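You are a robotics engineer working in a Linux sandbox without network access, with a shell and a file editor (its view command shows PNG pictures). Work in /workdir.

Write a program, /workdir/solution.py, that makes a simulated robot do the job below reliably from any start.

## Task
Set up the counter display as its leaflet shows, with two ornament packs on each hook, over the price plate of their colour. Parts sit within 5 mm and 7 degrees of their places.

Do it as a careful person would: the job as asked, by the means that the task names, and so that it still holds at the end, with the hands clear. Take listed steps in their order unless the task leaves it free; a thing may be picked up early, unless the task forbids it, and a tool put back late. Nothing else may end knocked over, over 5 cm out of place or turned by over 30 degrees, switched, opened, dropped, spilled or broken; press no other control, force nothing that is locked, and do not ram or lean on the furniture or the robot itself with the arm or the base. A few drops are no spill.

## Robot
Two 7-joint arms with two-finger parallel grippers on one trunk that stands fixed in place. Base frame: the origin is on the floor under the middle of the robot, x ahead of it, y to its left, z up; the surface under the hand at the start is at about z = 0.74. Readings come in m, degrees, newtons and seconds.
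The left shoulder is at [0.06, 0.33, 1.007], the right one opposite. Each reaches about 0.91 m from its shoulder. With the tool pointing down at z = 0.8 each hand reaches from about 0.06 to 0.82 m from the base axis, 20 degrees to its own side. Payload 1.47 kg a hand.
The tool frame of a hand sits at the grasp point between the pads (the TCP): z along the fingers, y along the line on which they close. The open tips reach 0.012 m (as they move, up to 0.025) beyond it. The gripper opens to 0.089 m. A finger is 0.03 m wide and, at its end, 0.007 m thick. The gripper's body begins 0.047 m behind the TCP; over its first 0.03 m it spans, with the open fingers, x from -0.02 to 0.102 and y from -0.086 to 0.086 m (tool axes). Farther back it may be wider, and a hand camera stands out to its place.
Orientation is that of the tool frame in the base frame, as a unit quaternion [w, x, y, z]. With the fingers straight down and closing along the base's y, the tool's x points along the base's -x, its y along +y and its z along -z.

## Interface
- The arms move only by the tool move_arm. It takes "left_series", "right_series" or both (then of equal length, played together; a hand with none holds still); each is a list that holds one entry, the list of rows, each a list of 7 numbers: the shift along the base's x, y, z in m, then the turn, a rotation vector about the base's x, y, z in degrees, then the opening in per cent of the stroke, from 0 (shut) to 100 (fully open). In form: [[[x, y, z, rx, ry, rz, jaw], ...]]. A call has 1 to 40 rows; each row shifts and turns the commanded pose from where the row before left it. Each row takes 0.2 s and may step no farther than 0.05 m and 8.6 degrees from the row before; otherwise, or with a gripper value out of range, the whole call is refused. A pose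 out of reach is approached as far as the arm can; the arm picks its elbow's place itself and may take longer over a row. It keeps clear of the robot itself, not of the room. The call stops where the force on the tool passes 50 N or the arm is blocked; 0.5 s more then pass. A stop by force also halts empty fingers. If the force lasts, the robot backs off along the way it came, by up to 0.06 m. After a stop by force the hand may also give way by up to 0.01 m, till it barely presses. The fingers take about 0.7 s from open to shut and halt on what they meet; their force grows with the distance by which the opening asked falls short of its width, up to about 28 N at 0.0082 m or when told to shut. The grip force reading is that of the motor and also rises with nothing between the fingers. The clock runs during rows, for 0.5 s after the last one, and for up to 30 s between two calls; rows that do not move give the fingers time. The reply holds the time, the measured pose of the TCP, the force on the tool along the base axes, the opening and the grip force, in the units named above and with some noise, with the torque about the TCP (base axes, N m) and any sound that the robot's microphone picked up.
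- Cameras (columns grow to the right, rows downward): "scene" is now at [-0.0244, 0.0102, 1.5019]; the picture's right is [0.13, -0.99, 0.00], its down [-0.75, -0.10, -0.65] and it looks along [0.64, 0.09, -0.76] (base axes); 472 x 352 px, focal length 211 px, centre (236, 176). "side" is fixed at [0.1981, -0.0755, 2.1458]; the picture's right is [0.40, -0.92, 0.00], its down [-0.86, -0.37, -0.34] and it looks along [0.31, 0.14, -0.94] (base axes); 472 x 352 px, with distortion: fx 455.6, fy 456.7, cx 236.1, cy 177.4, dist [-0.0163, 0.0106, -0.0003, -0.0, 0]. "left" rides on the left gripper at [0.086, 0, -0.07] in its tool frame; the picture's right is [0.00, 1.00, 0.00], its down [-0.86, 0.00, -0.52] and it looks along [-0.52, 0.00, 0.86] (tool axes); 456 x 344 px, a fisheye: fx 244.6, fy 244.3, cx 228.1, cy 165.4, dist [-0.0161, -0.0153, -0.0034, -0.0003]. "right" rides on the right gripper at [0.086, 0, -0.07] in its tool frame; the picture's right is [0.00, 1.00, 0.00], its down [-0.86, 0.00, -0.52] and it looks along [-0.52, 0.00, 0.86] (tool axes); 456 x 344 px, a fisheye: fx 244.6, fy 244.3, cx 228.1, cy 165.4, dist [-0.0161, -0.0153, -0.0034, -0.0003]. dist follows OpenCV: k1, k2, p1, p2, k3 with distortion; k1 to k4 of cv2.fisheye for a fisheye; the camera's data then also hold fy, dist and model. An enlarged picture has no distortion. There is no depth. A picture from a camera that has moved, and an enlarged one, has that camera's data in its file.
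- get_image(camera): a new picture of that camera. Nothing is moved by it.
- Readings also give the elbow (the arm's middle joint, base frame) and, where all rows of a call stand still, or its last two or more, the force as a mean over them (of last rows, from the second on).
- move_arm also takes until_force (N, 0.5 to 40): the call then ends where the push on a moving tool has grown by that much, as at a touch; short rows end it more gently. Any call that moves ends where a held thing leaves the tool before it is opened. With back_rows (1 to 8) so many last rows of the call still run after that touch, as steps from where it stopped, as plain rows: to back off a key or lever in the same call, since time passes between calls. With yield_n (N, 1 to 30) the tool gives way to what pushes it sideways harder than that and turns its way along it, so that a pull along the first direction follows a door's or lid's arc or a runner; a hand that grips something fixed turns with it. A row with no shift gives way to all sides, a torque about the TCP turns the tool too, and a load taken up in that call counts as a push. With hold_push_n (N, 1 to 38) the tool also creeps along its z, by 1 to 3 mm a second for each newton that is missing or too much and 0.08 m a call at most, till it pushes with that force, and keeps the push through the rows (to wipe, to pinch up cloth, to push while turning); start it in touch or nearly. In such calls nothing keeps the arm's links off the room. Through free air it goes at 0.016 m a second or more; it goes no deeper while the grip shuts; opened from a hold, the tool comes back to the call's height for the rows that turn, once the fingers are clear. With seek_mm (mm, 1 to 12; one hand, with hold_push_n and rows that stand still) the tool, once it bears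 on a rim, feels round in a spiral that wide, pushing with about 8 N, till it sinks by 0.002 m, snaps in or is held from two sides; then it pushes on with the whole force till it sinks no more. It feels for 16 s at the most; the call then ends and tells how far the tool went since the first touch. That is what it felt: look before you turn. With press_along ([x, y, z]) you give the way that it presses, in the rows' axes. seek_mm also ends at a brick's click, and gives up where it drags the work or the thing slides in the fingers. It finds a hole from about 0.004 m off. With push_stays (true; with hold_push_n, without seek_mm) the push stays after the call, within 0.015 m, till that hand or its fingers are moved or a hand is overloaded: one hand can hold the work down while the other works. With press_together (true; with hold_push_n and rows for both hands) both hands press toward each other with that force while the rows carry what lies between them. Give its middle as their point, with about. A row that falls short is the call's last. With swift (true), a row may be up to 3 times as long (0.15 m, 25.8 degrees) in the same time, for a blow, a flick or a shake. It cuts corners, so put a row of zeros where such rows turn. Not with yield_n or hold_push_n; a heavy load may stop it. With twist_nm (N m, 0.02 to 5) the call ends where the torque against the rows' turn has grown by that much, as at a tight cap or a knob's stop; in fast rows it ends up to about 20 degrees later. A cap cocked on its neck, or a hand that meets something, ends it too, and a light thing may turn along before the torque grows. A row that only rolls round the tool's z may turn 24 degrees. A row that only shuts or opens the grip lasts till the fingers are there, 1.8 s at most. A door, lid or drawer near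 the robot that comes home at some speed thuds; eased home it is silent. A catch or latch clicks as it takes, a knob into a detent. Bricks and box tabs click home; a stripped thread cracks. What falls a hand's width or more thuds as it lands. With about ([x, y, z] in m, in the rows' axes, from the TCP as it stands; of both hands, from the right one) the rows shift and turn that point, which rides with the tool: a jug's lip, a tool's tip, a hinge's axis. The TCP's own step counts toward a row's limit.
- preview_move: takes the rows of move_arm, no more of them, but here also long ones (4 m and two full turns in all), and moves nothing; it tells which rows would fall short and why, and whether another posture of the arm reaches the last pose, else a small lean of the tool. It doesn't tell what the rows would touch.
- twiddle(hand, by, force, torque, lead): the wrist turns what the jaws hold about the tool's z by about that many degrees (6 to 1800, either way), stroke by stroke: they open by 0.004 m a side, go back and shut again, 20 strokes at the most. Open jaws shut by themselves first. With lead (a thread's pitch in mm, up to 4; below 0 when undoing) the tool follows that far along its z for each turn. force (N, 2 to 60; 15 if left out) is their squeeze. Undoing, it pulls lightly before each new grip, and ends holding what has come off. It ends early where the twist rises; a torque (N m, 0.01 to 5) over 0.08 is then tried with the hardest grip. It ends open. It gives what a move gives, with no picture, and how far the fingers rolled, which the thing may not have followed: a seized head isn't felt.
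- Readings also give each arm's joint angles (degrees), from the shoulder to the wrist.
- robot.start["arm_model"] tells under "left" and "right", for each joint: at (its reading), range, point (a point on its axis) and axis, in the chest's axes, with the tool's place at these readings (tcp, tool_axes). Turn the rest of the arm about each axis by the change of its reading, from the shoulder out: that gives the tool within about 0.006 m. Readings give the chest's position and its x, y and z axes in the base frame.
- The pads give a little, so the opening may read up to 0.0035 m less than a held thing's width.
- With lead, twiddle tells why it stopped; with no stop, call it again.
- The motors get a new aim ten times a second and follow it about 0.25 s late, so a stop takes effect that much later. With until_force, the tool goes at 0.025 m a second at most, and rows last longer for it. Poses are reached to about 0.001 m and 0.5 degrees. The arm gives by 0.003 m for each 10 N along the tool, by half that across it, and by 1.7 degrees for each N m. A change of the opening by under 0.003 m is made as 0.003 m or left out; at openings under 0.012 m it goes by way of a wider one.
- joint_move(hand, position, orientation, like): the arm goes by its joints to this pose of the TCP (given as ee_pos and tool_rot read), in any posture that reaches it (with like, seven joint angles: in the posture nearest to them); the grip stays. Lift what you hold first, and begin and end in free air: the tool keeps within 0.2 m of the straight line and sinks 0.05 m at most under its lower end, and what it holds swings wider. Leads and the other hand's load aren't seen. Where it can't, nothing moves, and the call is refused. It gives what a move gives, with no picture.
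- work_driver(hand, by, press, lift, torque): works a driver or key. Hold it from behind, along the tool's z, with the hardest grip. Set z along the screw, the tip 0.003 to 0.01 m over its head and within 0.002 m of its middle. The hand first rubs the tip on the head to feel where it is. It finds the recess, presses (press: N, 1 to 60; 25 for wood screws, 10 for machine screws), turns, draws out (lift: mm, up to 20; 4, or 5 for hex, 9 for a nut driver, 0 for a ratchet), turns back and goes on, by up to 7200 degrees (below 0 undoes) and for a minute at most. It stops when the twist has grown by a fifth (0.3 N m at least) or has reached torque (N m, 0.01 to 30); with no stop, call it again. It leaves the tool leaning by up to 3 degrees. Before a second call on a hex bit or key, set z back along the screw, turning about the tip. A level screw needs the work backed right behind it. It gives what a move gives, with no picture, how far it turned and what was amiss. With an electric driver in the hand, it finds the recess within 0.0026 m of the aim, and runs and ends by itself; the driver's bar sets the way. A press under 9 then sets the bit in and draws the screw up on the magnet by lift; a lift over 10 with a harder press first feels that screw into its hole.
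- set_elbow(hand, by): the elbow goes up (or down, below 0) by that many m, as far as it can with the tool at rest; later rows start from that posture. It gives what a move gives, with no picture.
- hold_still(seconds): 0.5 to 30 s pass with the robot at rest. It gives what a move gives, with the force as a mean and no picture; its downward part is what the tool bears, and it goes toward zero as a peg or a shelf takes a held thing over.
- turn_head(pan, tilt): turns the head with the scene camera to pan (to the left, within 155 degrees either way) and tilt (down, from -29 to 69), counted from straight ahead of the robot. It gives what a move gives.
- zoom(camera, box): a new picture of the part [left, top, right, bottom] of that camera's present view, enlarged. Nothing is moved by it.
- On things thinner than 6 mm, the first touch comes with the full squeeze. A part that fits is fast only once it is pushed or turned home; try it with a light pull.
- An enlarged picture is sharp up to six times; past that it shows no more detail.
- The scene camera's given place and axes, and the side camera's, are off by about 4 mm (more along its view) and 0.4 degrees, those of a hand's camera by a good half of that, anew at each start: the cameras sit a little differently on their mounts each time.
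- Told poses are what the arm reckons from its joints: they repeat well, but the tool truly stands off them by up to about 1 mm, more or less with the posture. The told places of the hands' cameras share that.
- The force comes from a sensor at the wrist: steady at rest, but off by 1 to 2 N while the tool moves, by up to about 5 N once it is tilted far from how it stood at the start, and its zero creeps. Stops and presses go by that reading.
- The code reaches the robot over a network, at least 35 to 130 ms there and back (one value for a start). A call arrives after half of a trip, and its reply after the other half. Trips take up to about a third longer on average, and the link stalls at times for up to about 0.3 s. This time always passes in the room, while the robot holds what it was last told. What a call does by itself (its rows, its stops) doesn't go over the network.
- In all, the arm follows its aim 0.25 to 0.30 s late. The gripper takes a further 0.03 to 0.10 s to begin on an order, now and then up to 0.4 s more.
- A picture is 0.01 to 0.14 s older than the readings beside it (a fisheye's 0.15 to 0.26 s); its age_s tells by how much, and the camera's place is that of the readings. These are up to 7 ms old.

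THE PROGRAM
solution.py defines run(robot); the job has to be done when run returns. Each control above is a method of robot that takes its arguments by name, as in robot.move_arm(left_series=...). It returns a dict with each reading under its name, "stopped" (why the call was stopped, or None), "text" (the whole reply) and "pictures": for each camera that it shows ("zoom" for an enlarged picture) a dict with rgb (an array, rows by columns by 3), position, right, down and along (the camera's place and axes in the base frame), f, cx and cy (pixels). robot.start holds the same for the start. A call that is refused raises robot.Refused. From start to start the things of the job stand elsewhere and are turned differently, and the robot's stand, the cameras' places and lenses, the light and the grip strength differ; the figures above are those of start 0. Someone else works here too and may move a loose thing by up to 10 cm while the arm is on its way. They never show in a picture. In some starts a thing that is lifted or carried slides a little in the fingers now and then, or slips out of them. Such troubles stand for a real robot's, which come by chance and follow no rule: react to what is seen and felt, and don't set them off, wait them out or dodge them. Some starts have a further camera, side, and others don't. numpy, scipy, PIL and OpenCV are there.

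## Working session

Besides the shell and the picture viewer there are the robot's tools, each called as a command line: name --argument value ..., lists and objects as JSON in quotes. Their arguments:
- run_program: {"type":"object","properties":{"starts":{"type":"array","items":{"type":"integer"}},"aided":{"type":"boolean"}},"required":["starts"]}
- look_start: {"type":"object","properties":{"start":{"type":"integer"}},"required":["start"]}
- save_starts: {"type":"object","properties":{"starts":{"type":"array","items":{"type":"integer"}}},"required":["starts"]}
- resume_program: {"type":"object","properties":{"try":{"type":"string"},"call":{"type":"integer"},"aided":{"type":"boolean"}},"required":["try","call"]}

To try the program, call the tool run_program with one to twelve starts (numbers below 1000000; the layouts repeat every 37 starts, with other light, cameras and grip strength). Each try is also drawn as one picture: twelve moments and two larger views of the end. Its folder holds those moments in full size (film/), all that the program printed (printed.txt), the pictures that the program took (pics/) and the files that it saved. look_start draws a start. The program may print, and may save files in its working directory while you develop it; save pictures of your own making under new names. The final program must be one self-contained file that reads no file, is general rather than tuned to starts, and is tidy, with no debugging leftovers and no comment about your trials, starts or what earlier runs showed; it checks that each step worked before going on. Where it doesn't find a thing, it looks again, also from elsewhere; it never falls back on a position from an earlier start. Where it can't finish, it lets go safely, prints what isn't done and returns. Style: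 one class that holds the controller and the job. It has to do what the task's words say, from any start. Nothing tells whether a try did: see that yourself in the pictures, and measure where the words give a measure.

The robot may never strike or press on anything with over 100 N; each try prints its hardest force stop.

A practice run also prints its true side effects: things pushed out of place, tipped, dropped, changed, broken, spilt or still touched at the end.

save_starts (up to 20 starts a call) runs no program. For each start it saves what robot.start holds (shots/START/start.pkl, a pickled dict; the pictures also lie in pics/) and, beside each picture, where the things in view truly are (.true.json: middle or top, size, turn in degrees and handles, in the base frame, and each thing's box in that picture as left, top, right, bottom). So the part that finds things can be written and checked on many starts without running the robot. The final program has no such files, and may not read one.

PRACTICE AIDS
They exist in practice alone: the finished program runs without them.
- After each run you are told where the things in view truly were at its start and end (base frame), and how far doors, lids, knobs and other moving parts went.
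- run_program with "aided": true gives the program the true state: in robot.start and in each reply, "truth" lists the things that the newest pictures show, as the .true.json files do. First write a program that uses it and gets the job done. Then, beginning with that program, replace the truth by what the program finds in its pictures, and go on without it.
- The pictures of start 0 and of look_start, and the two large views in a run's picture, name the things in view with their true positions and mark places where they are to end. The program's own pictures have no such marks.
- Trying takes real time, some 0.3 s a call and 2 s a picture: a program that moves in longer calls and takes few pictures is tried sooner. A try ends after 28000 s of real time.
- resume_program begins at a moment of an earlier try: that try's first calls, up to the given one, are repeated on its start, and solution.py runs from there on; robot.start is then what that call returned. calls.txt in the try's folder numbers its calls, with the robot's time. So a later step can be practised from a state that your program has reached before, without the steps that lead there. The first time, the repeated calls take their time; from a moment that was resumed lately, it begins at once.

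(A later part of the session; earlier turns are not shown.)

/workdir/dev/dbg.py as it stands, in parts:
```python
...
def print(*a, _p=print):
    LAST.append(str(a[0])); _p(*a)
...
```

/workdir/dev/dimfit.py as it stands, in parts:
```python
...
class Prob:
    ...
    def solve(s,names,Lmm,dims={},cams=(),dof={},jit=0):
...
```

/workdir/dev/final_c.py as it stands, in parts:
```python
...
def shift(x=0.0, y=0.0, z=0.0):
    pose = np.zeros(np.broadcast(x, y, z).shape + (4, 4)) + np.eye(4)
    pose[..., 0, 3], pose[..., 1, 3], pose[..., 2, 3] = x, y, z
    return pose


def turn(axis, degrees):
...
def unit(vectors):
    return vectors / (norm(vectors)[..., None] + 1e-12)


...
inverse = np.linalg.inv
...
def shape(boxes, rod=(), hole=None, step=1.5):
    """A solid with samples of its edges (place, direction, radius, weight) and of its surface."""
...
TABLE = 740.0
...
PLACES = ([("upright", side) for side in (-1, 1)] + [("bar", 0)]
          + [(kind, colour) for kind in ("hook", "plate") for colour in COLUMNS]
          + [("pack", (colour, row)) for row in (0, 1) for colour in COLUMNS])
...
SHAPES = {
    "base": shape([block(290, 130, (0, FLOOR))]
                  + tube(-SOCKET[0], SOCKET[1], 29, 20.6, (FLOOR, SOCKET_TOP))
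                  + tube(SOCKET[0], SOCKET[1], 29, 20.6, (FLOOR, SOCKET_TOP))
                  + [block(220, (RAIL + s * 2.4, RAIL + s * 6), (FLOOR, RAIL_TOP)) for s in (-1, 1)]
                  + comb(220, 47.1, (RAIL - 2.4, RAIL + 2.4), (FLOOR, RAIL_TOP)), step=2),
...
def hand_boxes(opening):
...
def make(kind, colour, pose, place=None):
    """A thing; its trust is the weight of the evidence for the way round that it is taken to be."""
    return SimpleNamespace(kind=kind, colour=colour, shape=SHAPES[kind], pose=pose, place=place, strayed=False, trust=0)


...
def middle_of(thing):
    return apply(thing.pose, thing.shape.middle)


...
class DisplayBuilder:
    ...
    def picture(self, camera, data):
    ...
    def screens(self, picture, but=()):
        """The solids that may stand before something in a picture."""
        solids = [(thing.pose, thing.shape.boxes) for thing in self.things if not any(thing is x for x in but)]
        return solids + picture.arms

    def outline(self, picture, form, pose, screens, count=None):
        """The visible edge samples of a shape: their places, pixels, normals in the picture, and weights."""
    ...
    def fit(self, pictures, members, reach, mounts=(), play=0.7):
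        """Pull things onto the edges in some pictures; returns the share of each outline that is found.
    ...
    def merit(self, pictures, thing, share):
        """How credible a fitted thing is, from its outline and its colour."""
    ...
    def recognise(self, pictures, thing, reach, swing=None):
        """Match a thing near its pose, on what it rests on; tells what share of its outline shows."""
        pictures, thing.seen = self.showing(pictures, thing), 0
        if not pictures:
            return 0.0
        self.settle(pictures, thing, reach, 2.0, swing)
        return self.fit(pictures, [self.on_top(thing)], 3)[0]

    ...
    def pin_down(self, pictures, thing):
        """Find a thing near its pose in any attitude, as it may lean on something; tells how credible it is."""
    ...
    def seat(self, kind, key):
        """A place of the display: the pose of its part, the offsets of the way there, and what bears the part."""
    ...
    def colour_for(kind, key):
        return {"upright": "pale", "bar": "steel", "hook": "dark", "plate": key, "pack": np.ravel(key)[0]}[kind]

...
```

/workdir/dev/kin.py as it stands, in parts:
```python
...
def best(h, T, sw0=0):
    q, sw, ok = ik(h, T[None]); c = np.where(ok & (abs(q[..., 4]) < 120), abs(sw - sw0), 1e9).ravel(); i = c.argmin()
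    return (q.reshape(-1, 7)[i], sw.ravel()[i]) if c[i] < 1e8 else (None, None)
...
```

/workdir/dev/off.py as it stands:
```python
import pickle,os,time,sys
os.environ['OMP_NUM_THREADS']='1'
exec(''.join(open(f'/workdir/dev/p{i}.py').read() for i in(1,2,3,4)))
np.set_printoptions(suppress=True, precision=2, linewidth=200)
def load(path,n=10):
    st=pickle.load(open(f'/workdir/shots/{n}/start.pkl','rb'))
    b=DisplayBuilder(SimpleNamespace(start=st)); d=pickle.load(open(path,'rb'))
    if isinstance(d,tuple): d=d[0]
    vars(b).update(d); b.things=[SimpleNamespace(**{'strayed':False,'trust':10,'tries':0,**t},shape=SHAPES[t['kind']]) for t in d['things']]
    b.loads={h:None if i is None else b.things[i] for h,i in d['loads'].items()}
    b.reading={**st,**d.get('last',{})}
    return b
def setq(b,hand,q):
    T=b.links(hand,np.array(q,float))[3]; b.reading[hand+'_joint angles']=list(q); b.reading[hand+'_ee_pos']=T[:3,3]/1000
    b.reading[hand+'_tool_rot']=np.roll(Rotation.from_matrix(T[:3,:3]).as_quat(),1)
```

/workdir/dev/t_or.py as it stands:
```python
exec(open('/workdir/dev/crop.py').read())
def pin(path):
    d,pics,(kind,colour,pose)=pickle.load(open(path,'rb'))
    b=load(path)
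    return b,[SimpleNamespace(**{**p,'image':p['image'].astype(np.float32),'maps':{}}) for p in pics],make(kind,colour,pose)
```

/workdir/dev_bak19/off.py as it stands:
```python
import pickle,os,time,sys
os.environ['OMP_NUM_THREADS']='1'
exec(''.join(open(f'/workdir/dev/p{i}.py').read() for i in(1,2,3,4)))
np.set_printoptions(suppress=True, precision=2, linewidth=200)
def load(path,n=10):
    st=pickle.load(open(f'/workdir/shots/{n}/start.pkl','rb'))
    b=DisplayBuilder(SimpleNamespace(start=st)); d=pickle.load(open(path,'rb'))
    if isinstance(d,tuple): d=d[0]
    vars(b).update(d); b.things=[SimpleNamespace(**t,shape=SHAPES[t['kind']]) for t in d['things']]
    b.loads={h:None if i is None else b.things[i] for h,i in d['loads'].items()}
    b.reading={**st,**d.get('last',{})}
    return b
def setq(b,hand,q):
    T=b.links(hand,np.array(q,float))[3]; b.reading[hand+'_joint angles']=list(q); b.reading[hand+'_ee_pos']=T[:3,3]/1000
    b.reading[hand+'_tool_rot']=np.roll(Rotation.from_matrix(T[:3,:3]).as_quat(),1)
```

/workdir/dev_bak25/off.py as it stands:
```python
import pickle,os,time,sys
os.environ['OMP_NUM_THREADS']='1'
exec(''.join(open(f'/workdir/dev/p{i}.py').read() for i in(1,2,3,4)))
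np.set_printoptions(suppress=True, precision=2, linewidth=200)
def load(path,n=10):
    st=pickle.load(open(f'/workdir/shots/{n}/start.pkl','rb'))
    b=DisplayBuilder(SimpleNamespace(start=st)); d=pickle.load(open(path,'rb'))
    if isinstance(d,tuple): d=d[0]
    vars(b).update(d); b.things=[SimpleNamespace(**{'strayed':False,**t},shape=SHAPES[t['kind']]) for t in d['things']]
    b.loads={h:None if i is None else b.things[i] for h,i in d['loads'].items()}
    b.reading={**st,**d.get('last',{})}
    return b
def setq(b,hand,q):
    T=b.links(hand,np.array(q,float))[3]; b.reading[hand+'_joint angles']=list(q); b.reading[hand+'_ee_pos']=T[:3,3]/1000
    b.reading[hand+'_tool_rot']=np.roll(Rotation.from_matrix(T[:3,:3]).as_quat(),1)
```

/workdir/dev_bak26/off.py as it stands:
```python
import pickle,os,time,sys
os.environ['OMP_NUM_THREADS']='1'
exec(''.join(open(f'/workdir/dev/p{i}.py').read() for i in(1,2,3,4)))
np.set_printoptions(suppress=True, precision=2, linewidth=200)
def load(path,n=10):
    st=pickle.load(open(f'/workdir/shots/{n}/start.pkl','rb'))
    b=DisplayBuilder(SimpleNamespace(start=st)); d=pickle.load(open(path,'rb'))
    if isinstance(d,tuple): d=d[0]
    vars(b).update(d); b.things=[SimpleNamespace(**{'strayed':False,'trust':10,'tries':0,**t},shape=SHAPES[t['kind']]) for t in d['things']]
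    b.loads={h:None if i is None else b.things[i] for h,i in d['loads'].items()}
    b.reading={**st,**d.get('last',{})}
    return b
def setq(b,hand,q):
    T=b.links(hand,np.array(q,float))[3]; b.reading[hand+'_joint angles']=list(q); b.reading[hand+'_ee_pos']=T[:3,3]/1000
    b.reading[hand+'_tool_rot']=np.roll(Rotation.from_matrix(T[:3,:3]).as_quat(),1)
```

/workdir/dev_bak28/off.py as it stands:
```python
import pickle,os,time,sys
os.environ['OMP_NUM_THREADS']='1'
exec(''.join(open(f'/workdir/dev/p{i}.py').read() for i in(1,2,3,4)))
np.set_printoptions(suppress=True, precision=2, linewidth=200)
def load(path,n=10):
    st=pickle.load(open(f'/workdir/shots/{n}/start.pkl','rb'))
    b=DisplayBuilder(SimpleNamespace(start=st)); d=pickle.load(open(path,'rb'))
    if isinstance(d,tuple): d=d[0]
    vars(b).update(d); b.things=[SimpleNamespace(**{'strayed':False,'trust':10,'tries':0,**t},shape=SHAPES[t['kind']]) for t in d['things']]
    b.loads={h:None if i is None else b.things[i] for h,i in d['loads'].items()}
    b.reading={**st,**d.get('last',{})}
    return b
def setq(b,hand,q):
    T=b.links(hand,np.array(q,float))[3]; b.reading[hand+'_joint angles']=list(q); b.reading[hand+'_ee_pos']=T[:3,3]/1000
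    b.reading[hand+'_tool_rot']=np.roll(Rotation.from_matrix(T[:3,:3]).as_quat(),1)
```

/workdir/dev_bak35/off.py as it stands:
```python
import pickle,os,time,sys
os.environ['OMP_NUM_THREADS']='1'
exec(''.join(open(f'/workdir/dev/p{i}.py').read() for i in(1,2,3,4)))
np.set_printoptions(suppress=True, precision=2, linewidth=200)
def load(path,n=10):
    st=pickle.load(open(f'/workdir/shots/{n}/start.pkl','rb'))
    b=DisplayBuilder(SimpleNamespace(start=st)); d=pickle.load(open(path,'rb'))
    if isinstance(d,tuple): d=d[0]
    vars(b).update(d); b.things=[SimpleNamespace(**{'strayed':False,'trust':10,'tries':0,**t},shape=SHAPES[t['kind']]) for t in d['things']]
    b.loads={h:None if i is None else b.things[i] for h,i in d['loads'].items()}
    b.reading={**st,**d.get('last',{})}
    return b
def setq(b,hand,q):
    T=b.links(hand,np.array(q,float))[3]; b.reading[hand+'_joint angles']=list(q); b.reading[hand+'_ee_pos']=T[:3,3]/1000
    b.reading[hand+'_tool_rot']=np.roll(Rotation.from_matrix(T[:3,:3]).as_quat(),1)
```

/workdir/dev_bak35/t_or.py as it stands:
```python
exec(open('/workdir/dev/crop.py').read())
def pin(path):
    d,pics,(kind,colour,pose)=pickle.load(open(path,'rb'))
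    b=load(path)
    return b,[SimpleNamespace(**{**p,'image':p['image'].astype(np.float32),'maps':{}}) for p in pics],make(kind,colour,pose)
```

View /workdir/v/a.png

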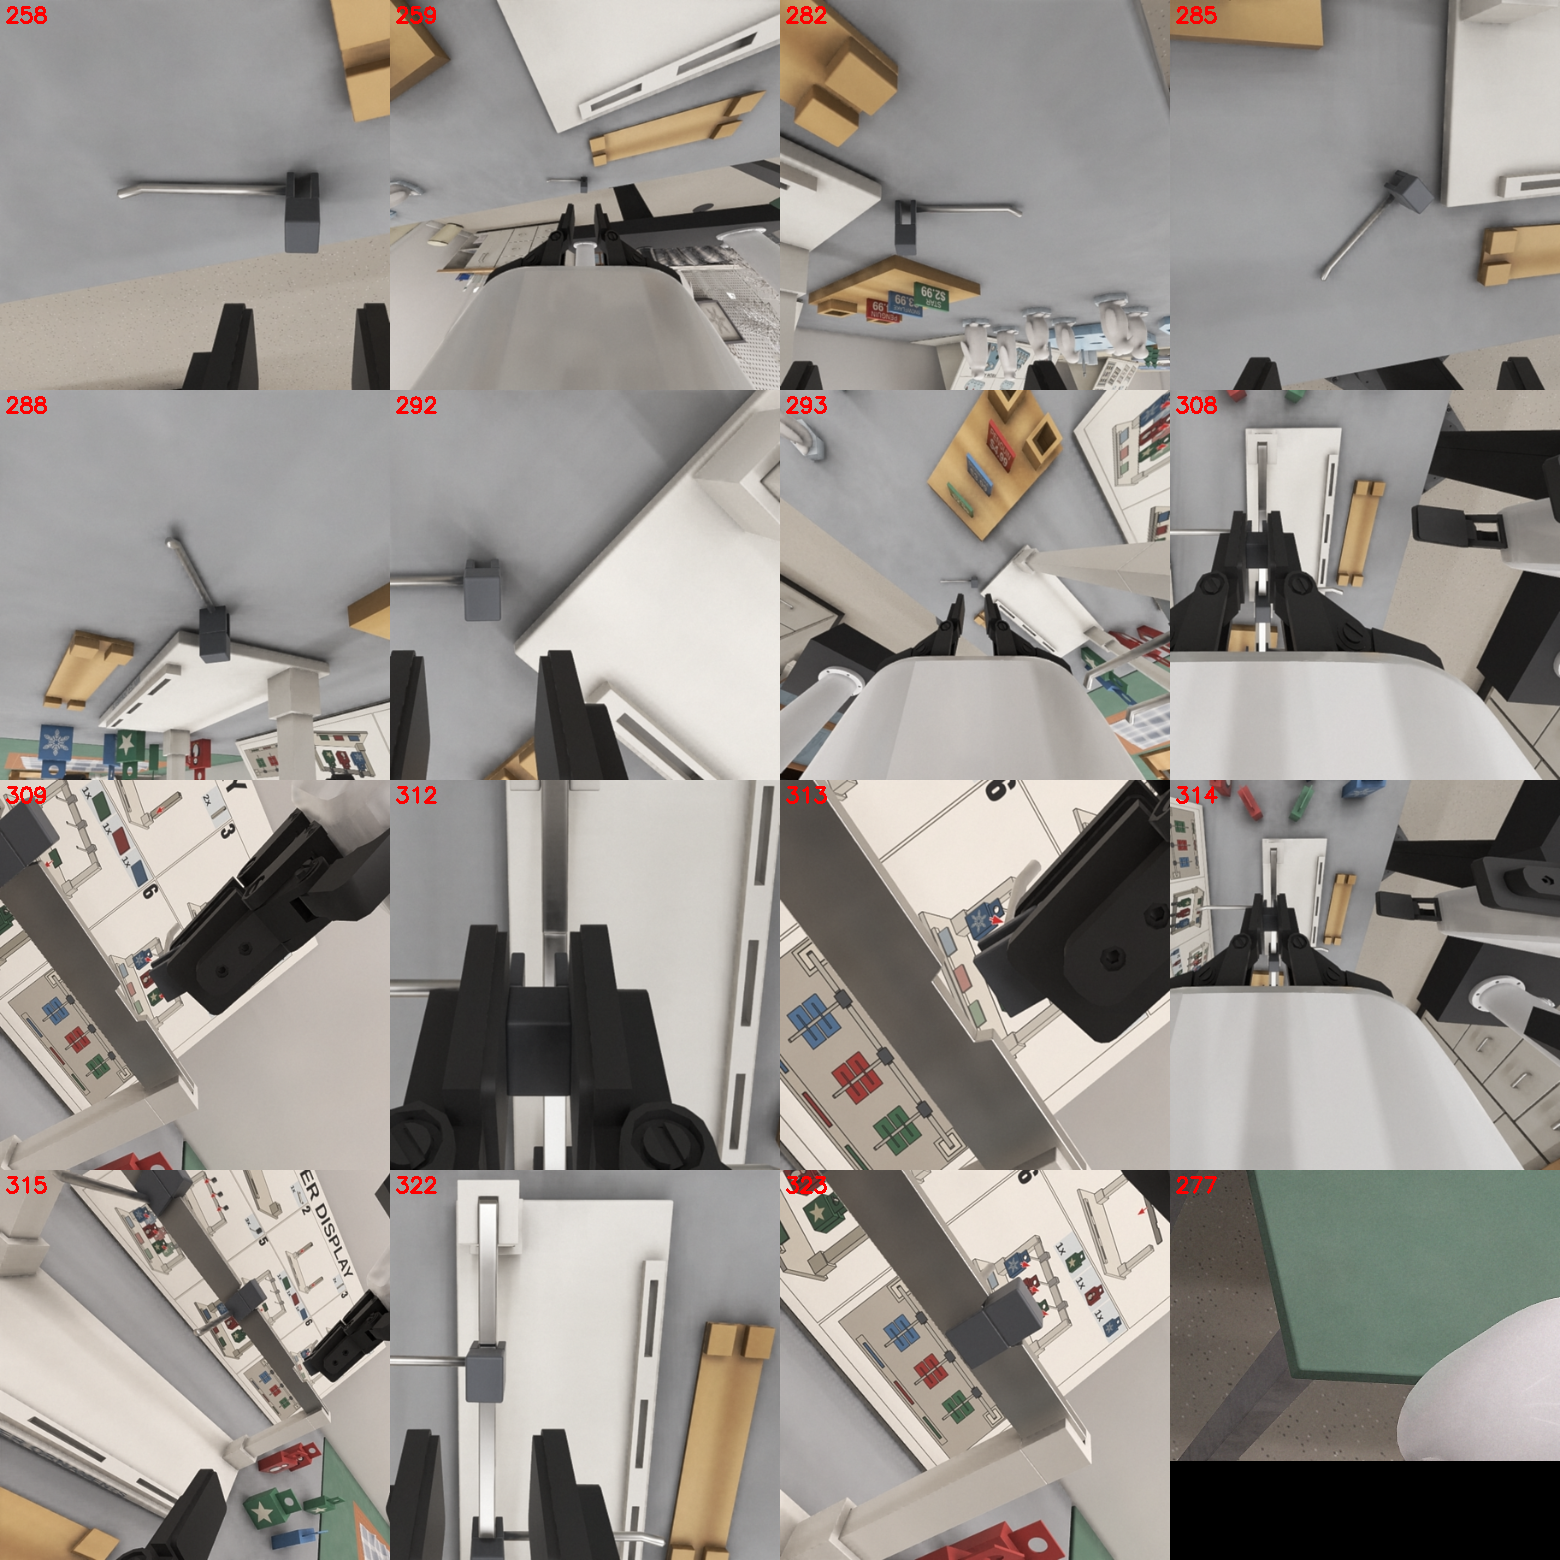

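```bash
cd /workdir/dev; sed -n 128,237p p1.py; sed -n 1,75p dbg.py
```

```text
def shape(boxes, rod=(), hole=None, step=1.5):
    """A solid with samples of its edges (place, direction, radius, weight) and of its surface."""
    boxes, edges = np.array(boxes, float), []
    for (low, high), axis in product(boxes, range(3)):
        count = max(1, int((high - low)[axis] / step))
        ticks = list(zip(low, high))
        ticks[axis] = low[axis] + (np.arange(count) + 0.5) / count * (high - low)[axis]
        points, axes = grid(*ticks), np.roll(np.eye(3), -axis, 0)
        filled = sum(inside(boxes, points + 0.05 * (a * axes[1] + b * axes[2])).astype(int)
                     for a, b in product((-1, 1), repeat=2))
        edges += [np.r_[point, axes[0], 0] for point in points[filled == 1]]
    for a, b in zip(np.array(rod), np.array(rod)[1:]):
        points = np.linspace(a, b, int(norm(b - a) / step))
        edges += [np.r_[point, unit(b - a), s * ROD_RADIUS] for point in points for s in (-1, 1)]
    if hole:
        height, radius, depth = hole
        edges += [[radius * np.cos(a), y, height + radius * np.sin(a), -np.sin(a), 0, np.cos(a), 0]
                  for a in np.radians(np.arange(0, 360, 12)) for y in (-depth, depth)]
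    edges = np.array(edges)
    heading = abs(edges[:, 3:6]).argmax(1)
    weights = np.bincount(heading)[heading] ** -0.5  # the few short edges tell as much as the long ones
    order = np.argsort(np.random.default_rng(0).exponential(size=len(edges)) / weights)
    edges = np.c_[edges, weights / weights.mean()][order]
    faces = skin(boxes, 4 * step)
    bulk = np.array([*boxes, *(np.sort([a, b], 0) + [[-ROD_RADIUS], [ROD_RADIUS]] for a, b in zip(rod, rod[1:]))])
    return SimpleNamespace(boxes=boxes, bulk=bulk, edges=edges, faces=faces,
                           cloud=thin(np.vstack([edges[:, :3], faces]), 3),
                           middle=(faces.min(0) + faces.max(0)) / 2, radius=norm(np.ptp(edges[:, :3], axis=0)) / 2)


def marks(form):
    """Those edges of a shape by which it differs from the plain block round it, and that block."""
    bounds = np.array([form.faces.min(0), form.faces.max(0)])
    outer = (abs(form.edges[:, None, :3] - bounds).min(1) < 1.5) & (abs(form.edges[:, 3:6]) < 0.5)
    return SimpleNamespace(boxes=form.boxes, edges=form.edges[outer.sum(1) < 2], plain=shape([bounds]))


TABLE = 740.0
COLUMNS = {"blue": -75.0, "red": 0.0, "green": 75.0}  # as the leaflet shows them, seen from the front
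SOCKET, RAIL = (127.5, 40.0), -55.0
FLOOR, SOCKET_TOP, RAIL_TOP = 12.0, 46.0, 19.0
SLOT_FLOOR, NOTCH_FLOOR, CLIP_CEILING = 130.5, 18.0, 16.6
ROD, ROD_RADIUS = [(0, -6.2, 1.5), (0, -66, 1.5), (0, -73, 7.5)], 1.6
HOLE, HOLE_RADIUS = 64.0, 6.6
DEPTHS = {"upright": 34.0, "bar": 19.5, "hook": 20.6, "plate": 7.0}  # how deep each part goes into its seat
ENTERED = {"upright": 30.0, "bar": 14.0, "hook": 13.0, "plate": 4.5}  # so near to home, it is past the mouth
# How widely to feel for the mouth: along the part's x and y, and about its z.
FUMBLE = {"upright": (0.35, 0.35, 0.2), "bar": (0.4, 0.35, 0.07), "hook": (0.7, 0.4, 0.3), "plate": (0.5, 0.4, 0.15)}
PROBES = 10
PACK_DEPTHS = (29.0, 51.0)
PLACES = ([("upright", side) for side in (-1, 1)] + [("bar", 0)]
          + [(kind, colour) for kind in ("hook", "plate") for colour in COLUMNS]
          + [("pack", (colour, row)) for row in (0, 1) for colour in COLUMNS])
# Where each part meets what bears it, and how far round that to look.
JOINS = {"upright": ([(0, 0, 0)], 22), "bar": ([(-128, 0, 0), (128, 0, 0)], 22), "hook": ([(0, 0, 0)], 24),
         "plate": ([(0, 0, 0)], 28), "pack": ([(0, 0, HOLE)], 70)}
# The height about which each part rocks in its place, and how far it may shift and turn there.
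PLAY = {"base": (0, (1, 1, 0.1, 0.02, 0.02, 0.2)), "upright": (17, (0.5, 0.5, 0.2, 0.8, 0.8, 1.5)),
        "bar": (10, (0.8, 1.5, 0.2, 1.5, 0.05, 0.5)), "hook": (CLIP_CEILING, (2, 1.5, 0.8, 4, 2, 3)),
        "plate": (0, (1, 1, 0.5, 5, 1, 1.5)), "pack": (HOLE + HOLE_RADIUS, (2, 3, 2, 4, 4, 8))}
MOUNT_PLAY = ((2, 2, 2.5, 0.25, 0.25, 0.25), (4, 4, 6, 0.4, 0.4, 0.4))  # of a hand's camera, and of the head's
RACK_FLOOR, REST_FLOOR = 5.0, 4.0
LEAFLET_LEAN, LEAFLET_DEPTH = 30.0, 172.0
LEAFLET_STAND = np.array([block(428, (0, 150), (-90, 297))])

SHAPES = {
    "base": shape([block(290, 130, (0, FLOOR))]
                  + tube(-SOCKET[0], SOCKET[1], 29, 20.6, (FLOOR, SOCKET_TOP))
                  + tube(SOCKET[0], SOCKET[1], 29, 20.6, (FLOOR, SOCKET_TOP))
                  + [block(220, (RAIL + s * 2.4, RAIL + s * 6), (FLOOR, RAIL_TOP)) for s in (-1, 1)]
                  + comb(220, 47.1, (RAIL - 2.4, RAIL + 2.4), (FLOOR, RAIL_TOP)), step=2),
    "upright": shape([block(20, 20, (0, SLOT_FLOOR)), block((-10, -5), 6.5, (SLOT_FLOOR, 150))]
                     + [block(20, (s * 3.25, s * 10), (SLOT_FLOOR, 150)) for s in (-1, 1)]),
    "bar": shape([block(265, 6, (0, NOTCH_FLOOR))] + comb(263, 19.2, 6, (NOTCH_FLOOR, 22))),
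    "hook": shape([block(16, 12.5, (CLIP_CEILING, 30))]
                  + [block(16, (s * 3.35, s * 6.25), (0, CLIP_CEILING)) for s in (-1, 1)], rod=ROD, step=1),
    "plate": shape([block(46, 4, (0, 30))], step=1),
    "pack": shape([block(44, 18, (0, 50)), block(32, 1.7, (50, 76))], hole=(HOLE, HOLE_RADIUS, 0.86)),
    "rack": shape([block(120, (-140, 25), (0, 13.3))]
                  + tube(-35, 0, 34, 23.2, (13.3, 25)) + tube(35, 0, 34, 23.2, (13.3, 25)), step=2),
    "rest": shape([block(180, 40, (0, REST_FLOOR))]
                  + [block((a * 70, a * 90), (b * 4.3, b * 20), (REST_FLOOR, 11))
                     for a, b in product((-1, 1), repeat=2)], step=2),
    "leaflet": shape([block(428, (0, 1), (0, 297))], step=3),
}
# The leaflet is found by its printed frame; the board to keep clear of stands a little before that outline.
SHAPES["leaflet"].cloud = shape([block(428, (-10, -9), (-3, 302))], step=3).cloud
REVERSIBLE = ("bar", "plate", "pack", "rest")
# The attitudes in which things rest, where upright is not the only one.
ATTITUDES = {"leaflet": [turn("x", -LEAFLET_LEAN)], "upright": turn("x", (0, 90)), "bar": turn("x", (0, 90)),
             "plate": [*turn("x", (0, 90)), turn("y", 90)], "pack": [*turn("x", (0, 90)), turn("y", 90)],
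             "hook": [np.eye(4), *turn("x", (4.7, 4.7, -90, -120, 17.5)) @ turn("y", (90, -90, 0, 0, 180))]}
MARKS = {kind: marks(SHAPES[kind]) for kind in ("upright", "bar")}
# The turns about its middle that leave a part's outline much the same.
LOOKALIKES = {"upright": (turn("y", (0, 180))[:, None] @ turn("z", (0, 90, 180, 270))).reshape(-1, 4, 4),
              "bar": turn("y", (0, 180)), "plate": turn("y", (0, 180))}
PRINT = grid(around(11, 0.5), (-2.1, 2.1), np.arange(23, 28, 0.5))  # the name along the top of a price plate
SWAY = ROD[-1] + grid((-4.5, 4.5), (-3, 10), (-6, 0))  # where the play of the display can bring the tip of a hook
INVENTORY = ([("base", "white", 1), ("rack", "wood", 1), ("rest", "wood", 1)]
             + [("pack", colour, 2) for colour in COLUMNS] + [("upright", "pale", 2)]
             + [("plate", colour, 1) for colour in COLUMNS] + [("hook", "dark", 3), ("bar", "steel", 1)])
CREDIBLE = 0.55  # the share of its outline that a thing has to show
SURE = {"upright": 0.7, "bar": 0.7, "hook": 0.65, "plate": 0.7, "pack": 0.7}  # more of these, as they have doubles
SHADES = np.float32(256)  # the steps of a stored picture for each grey level of the camera
AREA, CELL = np.array([(150, 1050), (-620, 680)]), 5


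# --------------------------------------------------------------------- robot


import pickle, time, traceback
DROP = {}
np.set_printoptions(suppress=True, precision=2, linewidth=200)
LOG = []
def log(*a):
    LOG.append(' '.join(str(x) for x in a))
    open('log.txt', 'w').write('\n'.join(LOG) + '\n')
def yaw_(T): return np.degrees(np.arctan2(T[1, 0], T[0, 0]))
LAST = []
def print(*a, _p=print):
    LAST.append(str(a[0])); _p(*a)
class Spy:
    def __init__(s, r): s.r = r; s.start = r.start; s.Refused = r.Refused; s.n = s.refused = 0; s.pics = 0; s.times = {}
    def __getattr__(s, name):
        def f(**k):
            t = time.time()
            try: rep = getattr(s.r, name)(**k)
            except s.r.Refused as e:
                s.n += 1; s.refused += 1; log('  REFUSED', name, str(e)[:150]); raise
            s.times.setdefault(name, []).append(time.time() - t)
            s.n += 1; s.pics += name in ('zoom', 'get_image')
            return rep
        return f
class Debug(DisplayBuilder):
    shot = 0
    def overlay(self, pics, things, tag):
        ims = []
        for p in pics:
            im = cv2.resize(p.image[:, :, ::-1].clip(0, 255).astype('u1'), None, fx=1, fy=1)
            told = p.pose; p.pose = getattr(p, 'fitted', told) if tag != 'search' else told
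            for th in things:
                for u in self.outline(p, th.shape, th.pose, self.screens(p, [th]))[1]:
                    cv2.circle(im, tuple(((u - .5) * 16).astype(int)), 8, (255, 0, 255), -1, cv2.LINE_AA, 4)
            ims.append(im); p.pose = told
        if ims:
            h = max(i.shape[0] for i in ims); self.shot += 1
            cv2.imwrite('o%03d_%s.jpg' % (self.shot, tag), np.hstack([np.pad(i, ((0, h - i.shape[0]), (0, 0), (0, 0))) for i in ims]))
    def fit(self, pictures, members, reach, **k):
        before = [m[0].pose for m in members]
        r = super().fit(pictures, members, reach, **k)
        if not self.quiet:
            self.overlay(pictures, [m[0] for m in members], members[0][0].kind)
            if self.all_fit and len(members) > 3: log('  shares', ' '.join('%s %.2f/%.2f' % (m[0].kind[:2], s, m[0].seen) for m, s in zip(members, r)))
            members = members[:1] if len(members) > 6 else members[:3]
            log('  fit o%d' % self.shot, ' ; '.join('%s %.2f/%.2f %s' % (m[0].kind, s, m[0].seen, np.round(difference(np.eye(4), inverse(b) @ m[0].pose), 1)) for m, s, b in zip(members, r, before)), 'wob', np.round([norm(p.fitted[:3, 3] - p.pose[:3, 3]) for p in pictures], 1))
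            if k.get('mounts'): log('  mounts', [(c, difference(np.eye(4), self.mounts[c])) for c in k['mounts']])
        return r
    quiet = False
    def find(self, *a, **k):
        q, self.quiet = self.quiet, True
        try: return super().find(*a, **k)
        finally: self.quiet = q
    def check_loose(self, pictures, things):
        q, self.quiet = self.quiet, True
        try: r = super().check_loose(pictures, things)
        finally: self.quiet = q
        gone = [t for t in things if not any(t is x for x in self.things)]
        if gone: self.overlay(pictures, things, 'search'); log('  gone o%d' % self.shot, [(t.kind, round(t.seen, 2)) for t in gone])
        return r
    def dump(self, name, pictures, *more):
        pickle.dump((self.state(), [{**{k: v for k, v in vars(p).items() if k != 'maps'}, 'image': p.image.clip(0, 255).astype('u1')} for p in pictures], *more), open('%s%04d.pkl' % (name, self.robot.n), 'wb'))
    def search(self, pictures, entries):
        self.dump('search', pictures)
        old = list(self.things); super().search(pictures, entries); self.overlay(pictures, self.things, 'search')
        log('search o%d' % self.shot, 'missing', self.missing(), 'weak', [(t.kind, np.round(t.pose[:3, 3]), *map(float, t.why[:3])) for t in self.things if not any(t is x for x in old) and (t.why[0] < .68 or len(old) > 5)])
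    def suggest(self, *a):
        q, self.quiet = self.quiet, True
        try: return super().suggest(*a)
        finally: self.quiet = q
    def pin_down(self, pictures, thing):
        self.dump('pin', pictures, (thing.kind, thing.colour, thing.pose)); a = middle_of(thing); t = time.process_time()
        q, self.quiet = self.quiet, True
        r = super().pin_down(pictures, thing); self.quiet = q
```

```bash
cd /workdir/dev; grep -n "MARKS\|LOOKALIKES\|lookalikes\|\.orient(\|trust" p?.py | cut -c1-190; cat t_or4.py; ls ../runs/*/*.pkl | sed 's/.*\///; s/[0-9]*\.pkl//' | sort | uniq -c; ls ../runs/*/pin*.pkl | wc -l
```

```text
p1.py:222:MARKS = {kind: marks(SHAPES[kind]) for kind in ("upright", "bar")}
p1.py:224:LOOKALIKES = {"upright": (turn("y", (0, 180))[:, None] @ turn("z", (0, 90, 180, 270))).reshape(-1, 4, 4),
p1.py:286:    """A thing; its trust is the weight of the evidence for the way round that it is taken to be."""
p1.py:287:    return SimpleNamespace(kind=kind, colour=colour, shape=SHAPES[kind], pose=pose, place=place, strayed=False, trust=0)
p2.py:285:                for columns, rows, errors, trust, width in terms:
p2.py:286:                    weighted = rows.T * trust / (1 + ((errors - rows @ change[columns]) / width) ** 2)
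p2.py:403:    def lookalikes(thing):
p2.py:405:        return thing.pose @ middle @ LOOKALIKES[thing.kind] @ inverse(middle)
p2.py:409:        form, screens, scores = MARKS[thing.kind], self.screens(picture, [thing]), []
p2.py:413:        for pose in self.lookalikes(thing):
p2.py:424:        if thing.kind in MARKS:
p2.py:425:            poses = self.lookalikes(thing)
p2.py:427:                         thing.trust * np.eye(len(poses))[0])
p2.py:429:            thing.pose, thing.trust = poses[scores.argmax()], np.clip(np.diff(np.sort(scores))[-1], 4, 30)
p2.py:433:        poses, contrasts = self.lookalikes(plate), np.zeros(2)
p2.py:456:                self.orient(pictures, thing, turn_over=False)
p4.py:214:        self.orient(pictures, thing)
p4.py:215:        if thing.kind in MARKS and thing.trust < 15:
p4.py:216:            self.orient(self.look_round(thing, 30, MARKS[thing.kind]), thing)
p4.py:282:        self.orient([close_up], thing)
p4.py:453:        self.orient(pictures, load)
p4.py:538:            self.orient(pictures, thing)
exec(open('t_or.py').read())
import json,re
def zoom_of(b,d,n):
    j=json.load(open(f'{d}/pics/{n:03d}_zoom.json')); j['rgb']=cv2.imread(f'{d}/pics/{n:03d}_zoom.png')[:,:,::-1]
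    eye=1000*np.array(j['position']); return j,eye
for d in sys.argv[1:]:
    d='/workdir/runs/'+d
    S=sorted(glob.glob(d+'/search*.pkl'))[0]; sts=sorted(glob.glob(d+'/state*.pkl'))
    b=load(sts[0]); pics=pics_of(S); out=[]
    for t in b.all('upright')+b.all('bar'):
        b.orient(pics,t); out.append(str(t.why2.round().astype(int)))
    print(d[-11:],'survey',*out)
    L=open(d+'/log.txt').read()
    for m in re.finditer(r'== #(\d+) .* (upright|bar) \S+\n pick (\w+) \w+ \[ *(\S+) +(\S+)',L):
        n=int(m[1]); b=load(f'{d}/state{n:04d}.pkl'); t=min(b.all(m[2]),key=lambda t:norm(t.pose[:2,3]-[float(m[4]),float(m[5])]))
        k=next(k for k in range(n+1,n+40) if os.path.exists(f'{d}/pics/{k:03d}_zoom.json')); j,eye=zoom_of(b,d,k)
        p=b.picture(m[3],j); tool=p.pose@inverse(b.eyes[m[3]]); p.arms=[(tool,hand_boxes(34 if m[2]=='upright' else 20)[:-3])]
        r=b.recognise([p],t,14,swing=12); b.orient([p],t); print('    look',m[2],round(r,2),t.why2.round().astype(int))
        if r>.6:
            t.shape=SimpleNamespace(**{**vars(t.shape),'edges':MARKS[t.kind].edges}); ims=globals().setdefault('ims',[]); ims.append(crop(b,p,apply(t.pose,(0,0,140)) if t.kind=='upright' else middle_of(t),30 if t.kind=='upright' else 100,220,[t]))
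sheet([ims[i:i+6] for i in range(0,len(ims),6)])
      3 data
    211 pin
    227 search
      3 search0077_
      9 search0078_
      3 search0079_
      6 search0080_
      1 search0081_
      1 search0085_
      1 search0096_
      2 search0100_
      2 search0105_
      1 search0120_
      1 search0211_
      1 search0213_
      1 search0222_
      1 search0248_
      1 search0262_
      1 search0270_
      1 search0271_
      1 search0272_
      1 search0283_
      1 search0284_
      1 search0291_
      1 search0296_
      1 search0299_
      1 search0308_
      1 search0311_
      1 search0313_
      1 search0323_
      1 search0325_
      1 search0335_
      1 search0346_
      1 search0352_
      1 search0367_
      1 search0383_
      1 search0385_
      1 search0394_
      1 search0422_
      1 search0443_
      1 search0463_
      1 search0466_
      1 search0475_
      1 search0497_
      1 search0506_
      1 search0517_
      1 search0539_
      1 search0560_
      1 search0561_
      1 search0573_
      1 search0591_
      1 search0593_
      1 search0612_
      1 search0627_
      1 search0635_
      2 search0652_
      1 search0657_
      1 search0673_
      1 search0693_
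      1 search0704_
      2 search0716_
      1 search0739_
      1 search0748_
      1 search0840_
      1 search0869_
      1 search0964_
      1 search0990_
      2 shots
   1118 state
     12 survey
    197 upset
211
```

```bash
cd /workdir/dev; cat > rodlib.py <<'E'
exec(open('/workdir/dev/off.py').read())
import json,glob
def fresh():
    return DisplayBuilder(SimpleNamespace(start=pickle.load(open('/workdir/shots/197/start.pkl','rb'))))
def picmap(run):
    r='/workdir/runs/'+run; C=[l.split() for l in open(r+'/calls.txt')]
    P=[p for p in sorted(glob.glob(r+'/pics/*.png'),key=lambda s:int(s.split('/')[-1].split('_')[0])) if not p.split('/')[-1].startswith('000')]
    return dict(zip([int(c[0]) for c in C if c[3] in('zoom','get_image')],P)),C
def pic(b,path,opening=70,hand='left'):
    j=json.load(open(path[:-3]+'json')); j['rgb']=cv2.imread(path)[:,:,::-1]
    p=b.picture(hand,j); p.arms=[(p.pose@inverse(b.eyes[hand]),hand_boxes(opening)[:-3])] if j['position'][2]<1.45 else []
    return p
def at(kind,colour,x,y,yaw,z=TABLE):
    m=SHAPES[kind].middle; return make(kind,colour,shift(x,y,z)@turn('z',yaw)@shift(-m[0],-m[1],0))
def draw(b,p,things,size=390):
    im=np.ascontiguousarray((p.image[:,:,::-1]>>8).astype('u1'))
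    for t in things:
        for u in b.outline(p,t.shape,t.pose,b.screens(p,[t]))[1]: cv2.circle(im,tuple(((u-.5)*16).astype(int)),12,(255,0,255),-1,cv2.LINE_AA,4)
    s=size/max(im.shape[:2]); im=cv2.resize(im,None,fx=s,fy=s,interpolation=cv2.INTER_AREA)
    return np.pad(im,((0,size-im.shape[0]),(0,size-im.shape[1]),(0,0)))
def sheet(ims,n=4):
    ims=list(ims)
    while len(ims)%n: ims.append(ims[0]*0)
    cv2.imwrite('/workdir/v/a.png',np.vstack([np.hstack(ims[i:i+n]) for i in range(0,len(ims),n)]))
E
cat > t_236.py <<'E'
exec(open('rodlib.py').read())
b=fresh(); M,C=picmap('037_start236'); b.things=[at('base','white',646,97,-87)]
for k in PLACES[:5]: b.things.append(make(k[0],b.colour_for(*k),b.seat(*k)[0],k[1]))
pics=[pic(b,M[n]) for n in(282,285,288)]
A=np.zeros((3,3)); v=np.zeros(3)
for p in pics:
    d=unit(p.pose[:3,:3]@np.r_[(p.size/2-p.centre)/p.f,1]); Q=np.eye(3)-np.outer(d,d); A+=Q; v+=Q@p.pose[:3,3]
c=np.linalg.solve(A,v); print('framed on',c)
ims=[]; best=None
for yaw in range(0,360,30):
    t=at('hook','dark',*c[:2],yaw); s=b.recognise(pics,t,40,swing=15); m=b.merit(pics,t,s)
    print(yaw,'share %.2f seen %.2f merit %.2f'%(s,t.seen,m),t.pose[:3,3],round(np.degrees(np.arctan2(t.pose[1,0],t.pose[0,0]))))
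    if best is None or m>best[0]: best=m,t
t=best[1]; good=t.pose
for pose in (good,good@turn('z',180)):
    t.pose=pose; s=b.fit(pics,[(t,shift(*middle_of(t)),(5,5,5,8,8,8))],3)[0]; print('fit',s,t.seen,b.merit(pics,t,s),t.pose[:3,3],t.pose[:3,1])
    ims+=[draw(b,p,[t]) for p in pics]
for seed in range(3):
    b.chance=np.random.default_rng(seed); t.pose=good; m=b.pin_down(pics,t); print('pin',m,t.seen,t.pose[:3,3],t.pose[:3,1],t.pose[:3,2])
ims+=[draw(b,p,[t]) for p in pics]
sheet(ims,3)
E
timeout 500 python3 t_236.py
```

```text
framed on [564.   287.84 732.16]
0 share 0.30 seen 1.76 merit 0.30 [569.46 255.13 740.  ] 6
30 share 0.77 seen 1.59 merit 0.77 [584.13 265.49 740.  ] 46
60 share 0.78 seen 1.60 merit 0.78 [584.12 265.54 740.  ] 47
90 share 0.30 seen 2.07 merit 0.30 [586.19 259.91 740.  ] 80
120 share 0.31 seen 1.89 merit 0.31 [575.93 275.66 740.  ] 134
150 share 0.29 seen 1.97 merit 0.29 [575.33 275.23 740.  ] 140
180 share 0.24 seen 2.19 merit 0.24 [585.5  260.89 740.  ] -171
210 share 0.72 seen 2.24 merit 0.72 [584.12 265.9  740.  ] -136
240 share 0.78 seen 2.25 merit 0.78 [584.16 264.96 740.  ] -134
270 share 0.28 seen 2.21 merit 0.28 [591.94 267.99 740.  ] -85
300 share 0.27 seen 2.02 merit 0.27 [575.35 275.91 740.  ] -43
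330 share 0.23 seen 2.16 merit 0.23 [575.36 275.56 740.  ] -42
fit 0.8307388243636493 1.5757603036187904 0.8307388243636493 [584.37 265.05 737.03] [-0.71  0.7  -0.01]
fit 0.7909611723451824 2.24723798742925 0.7909611723451824 [584.43 264.58 736.76] [ 0.72 -0.7  -0.  ]
pin 0.8273929923372928 1.562800160877084 [584.37 265.05 737.06] [-0.71  0.71 -0.02] [-0.01  0.02  1.  ]
pin 0.8250834992482441 1.5729740651772426 [584.37 265.05 737.06] [-0.71  0.71 -0.02] [-0.01  0.02  1.  ]
pin 0.8230834297129118 1.562800160877084 [584.36 265.06 737.07] [-0.71  0.71 -0.02] [-0.01  0.02  1.  ]
```

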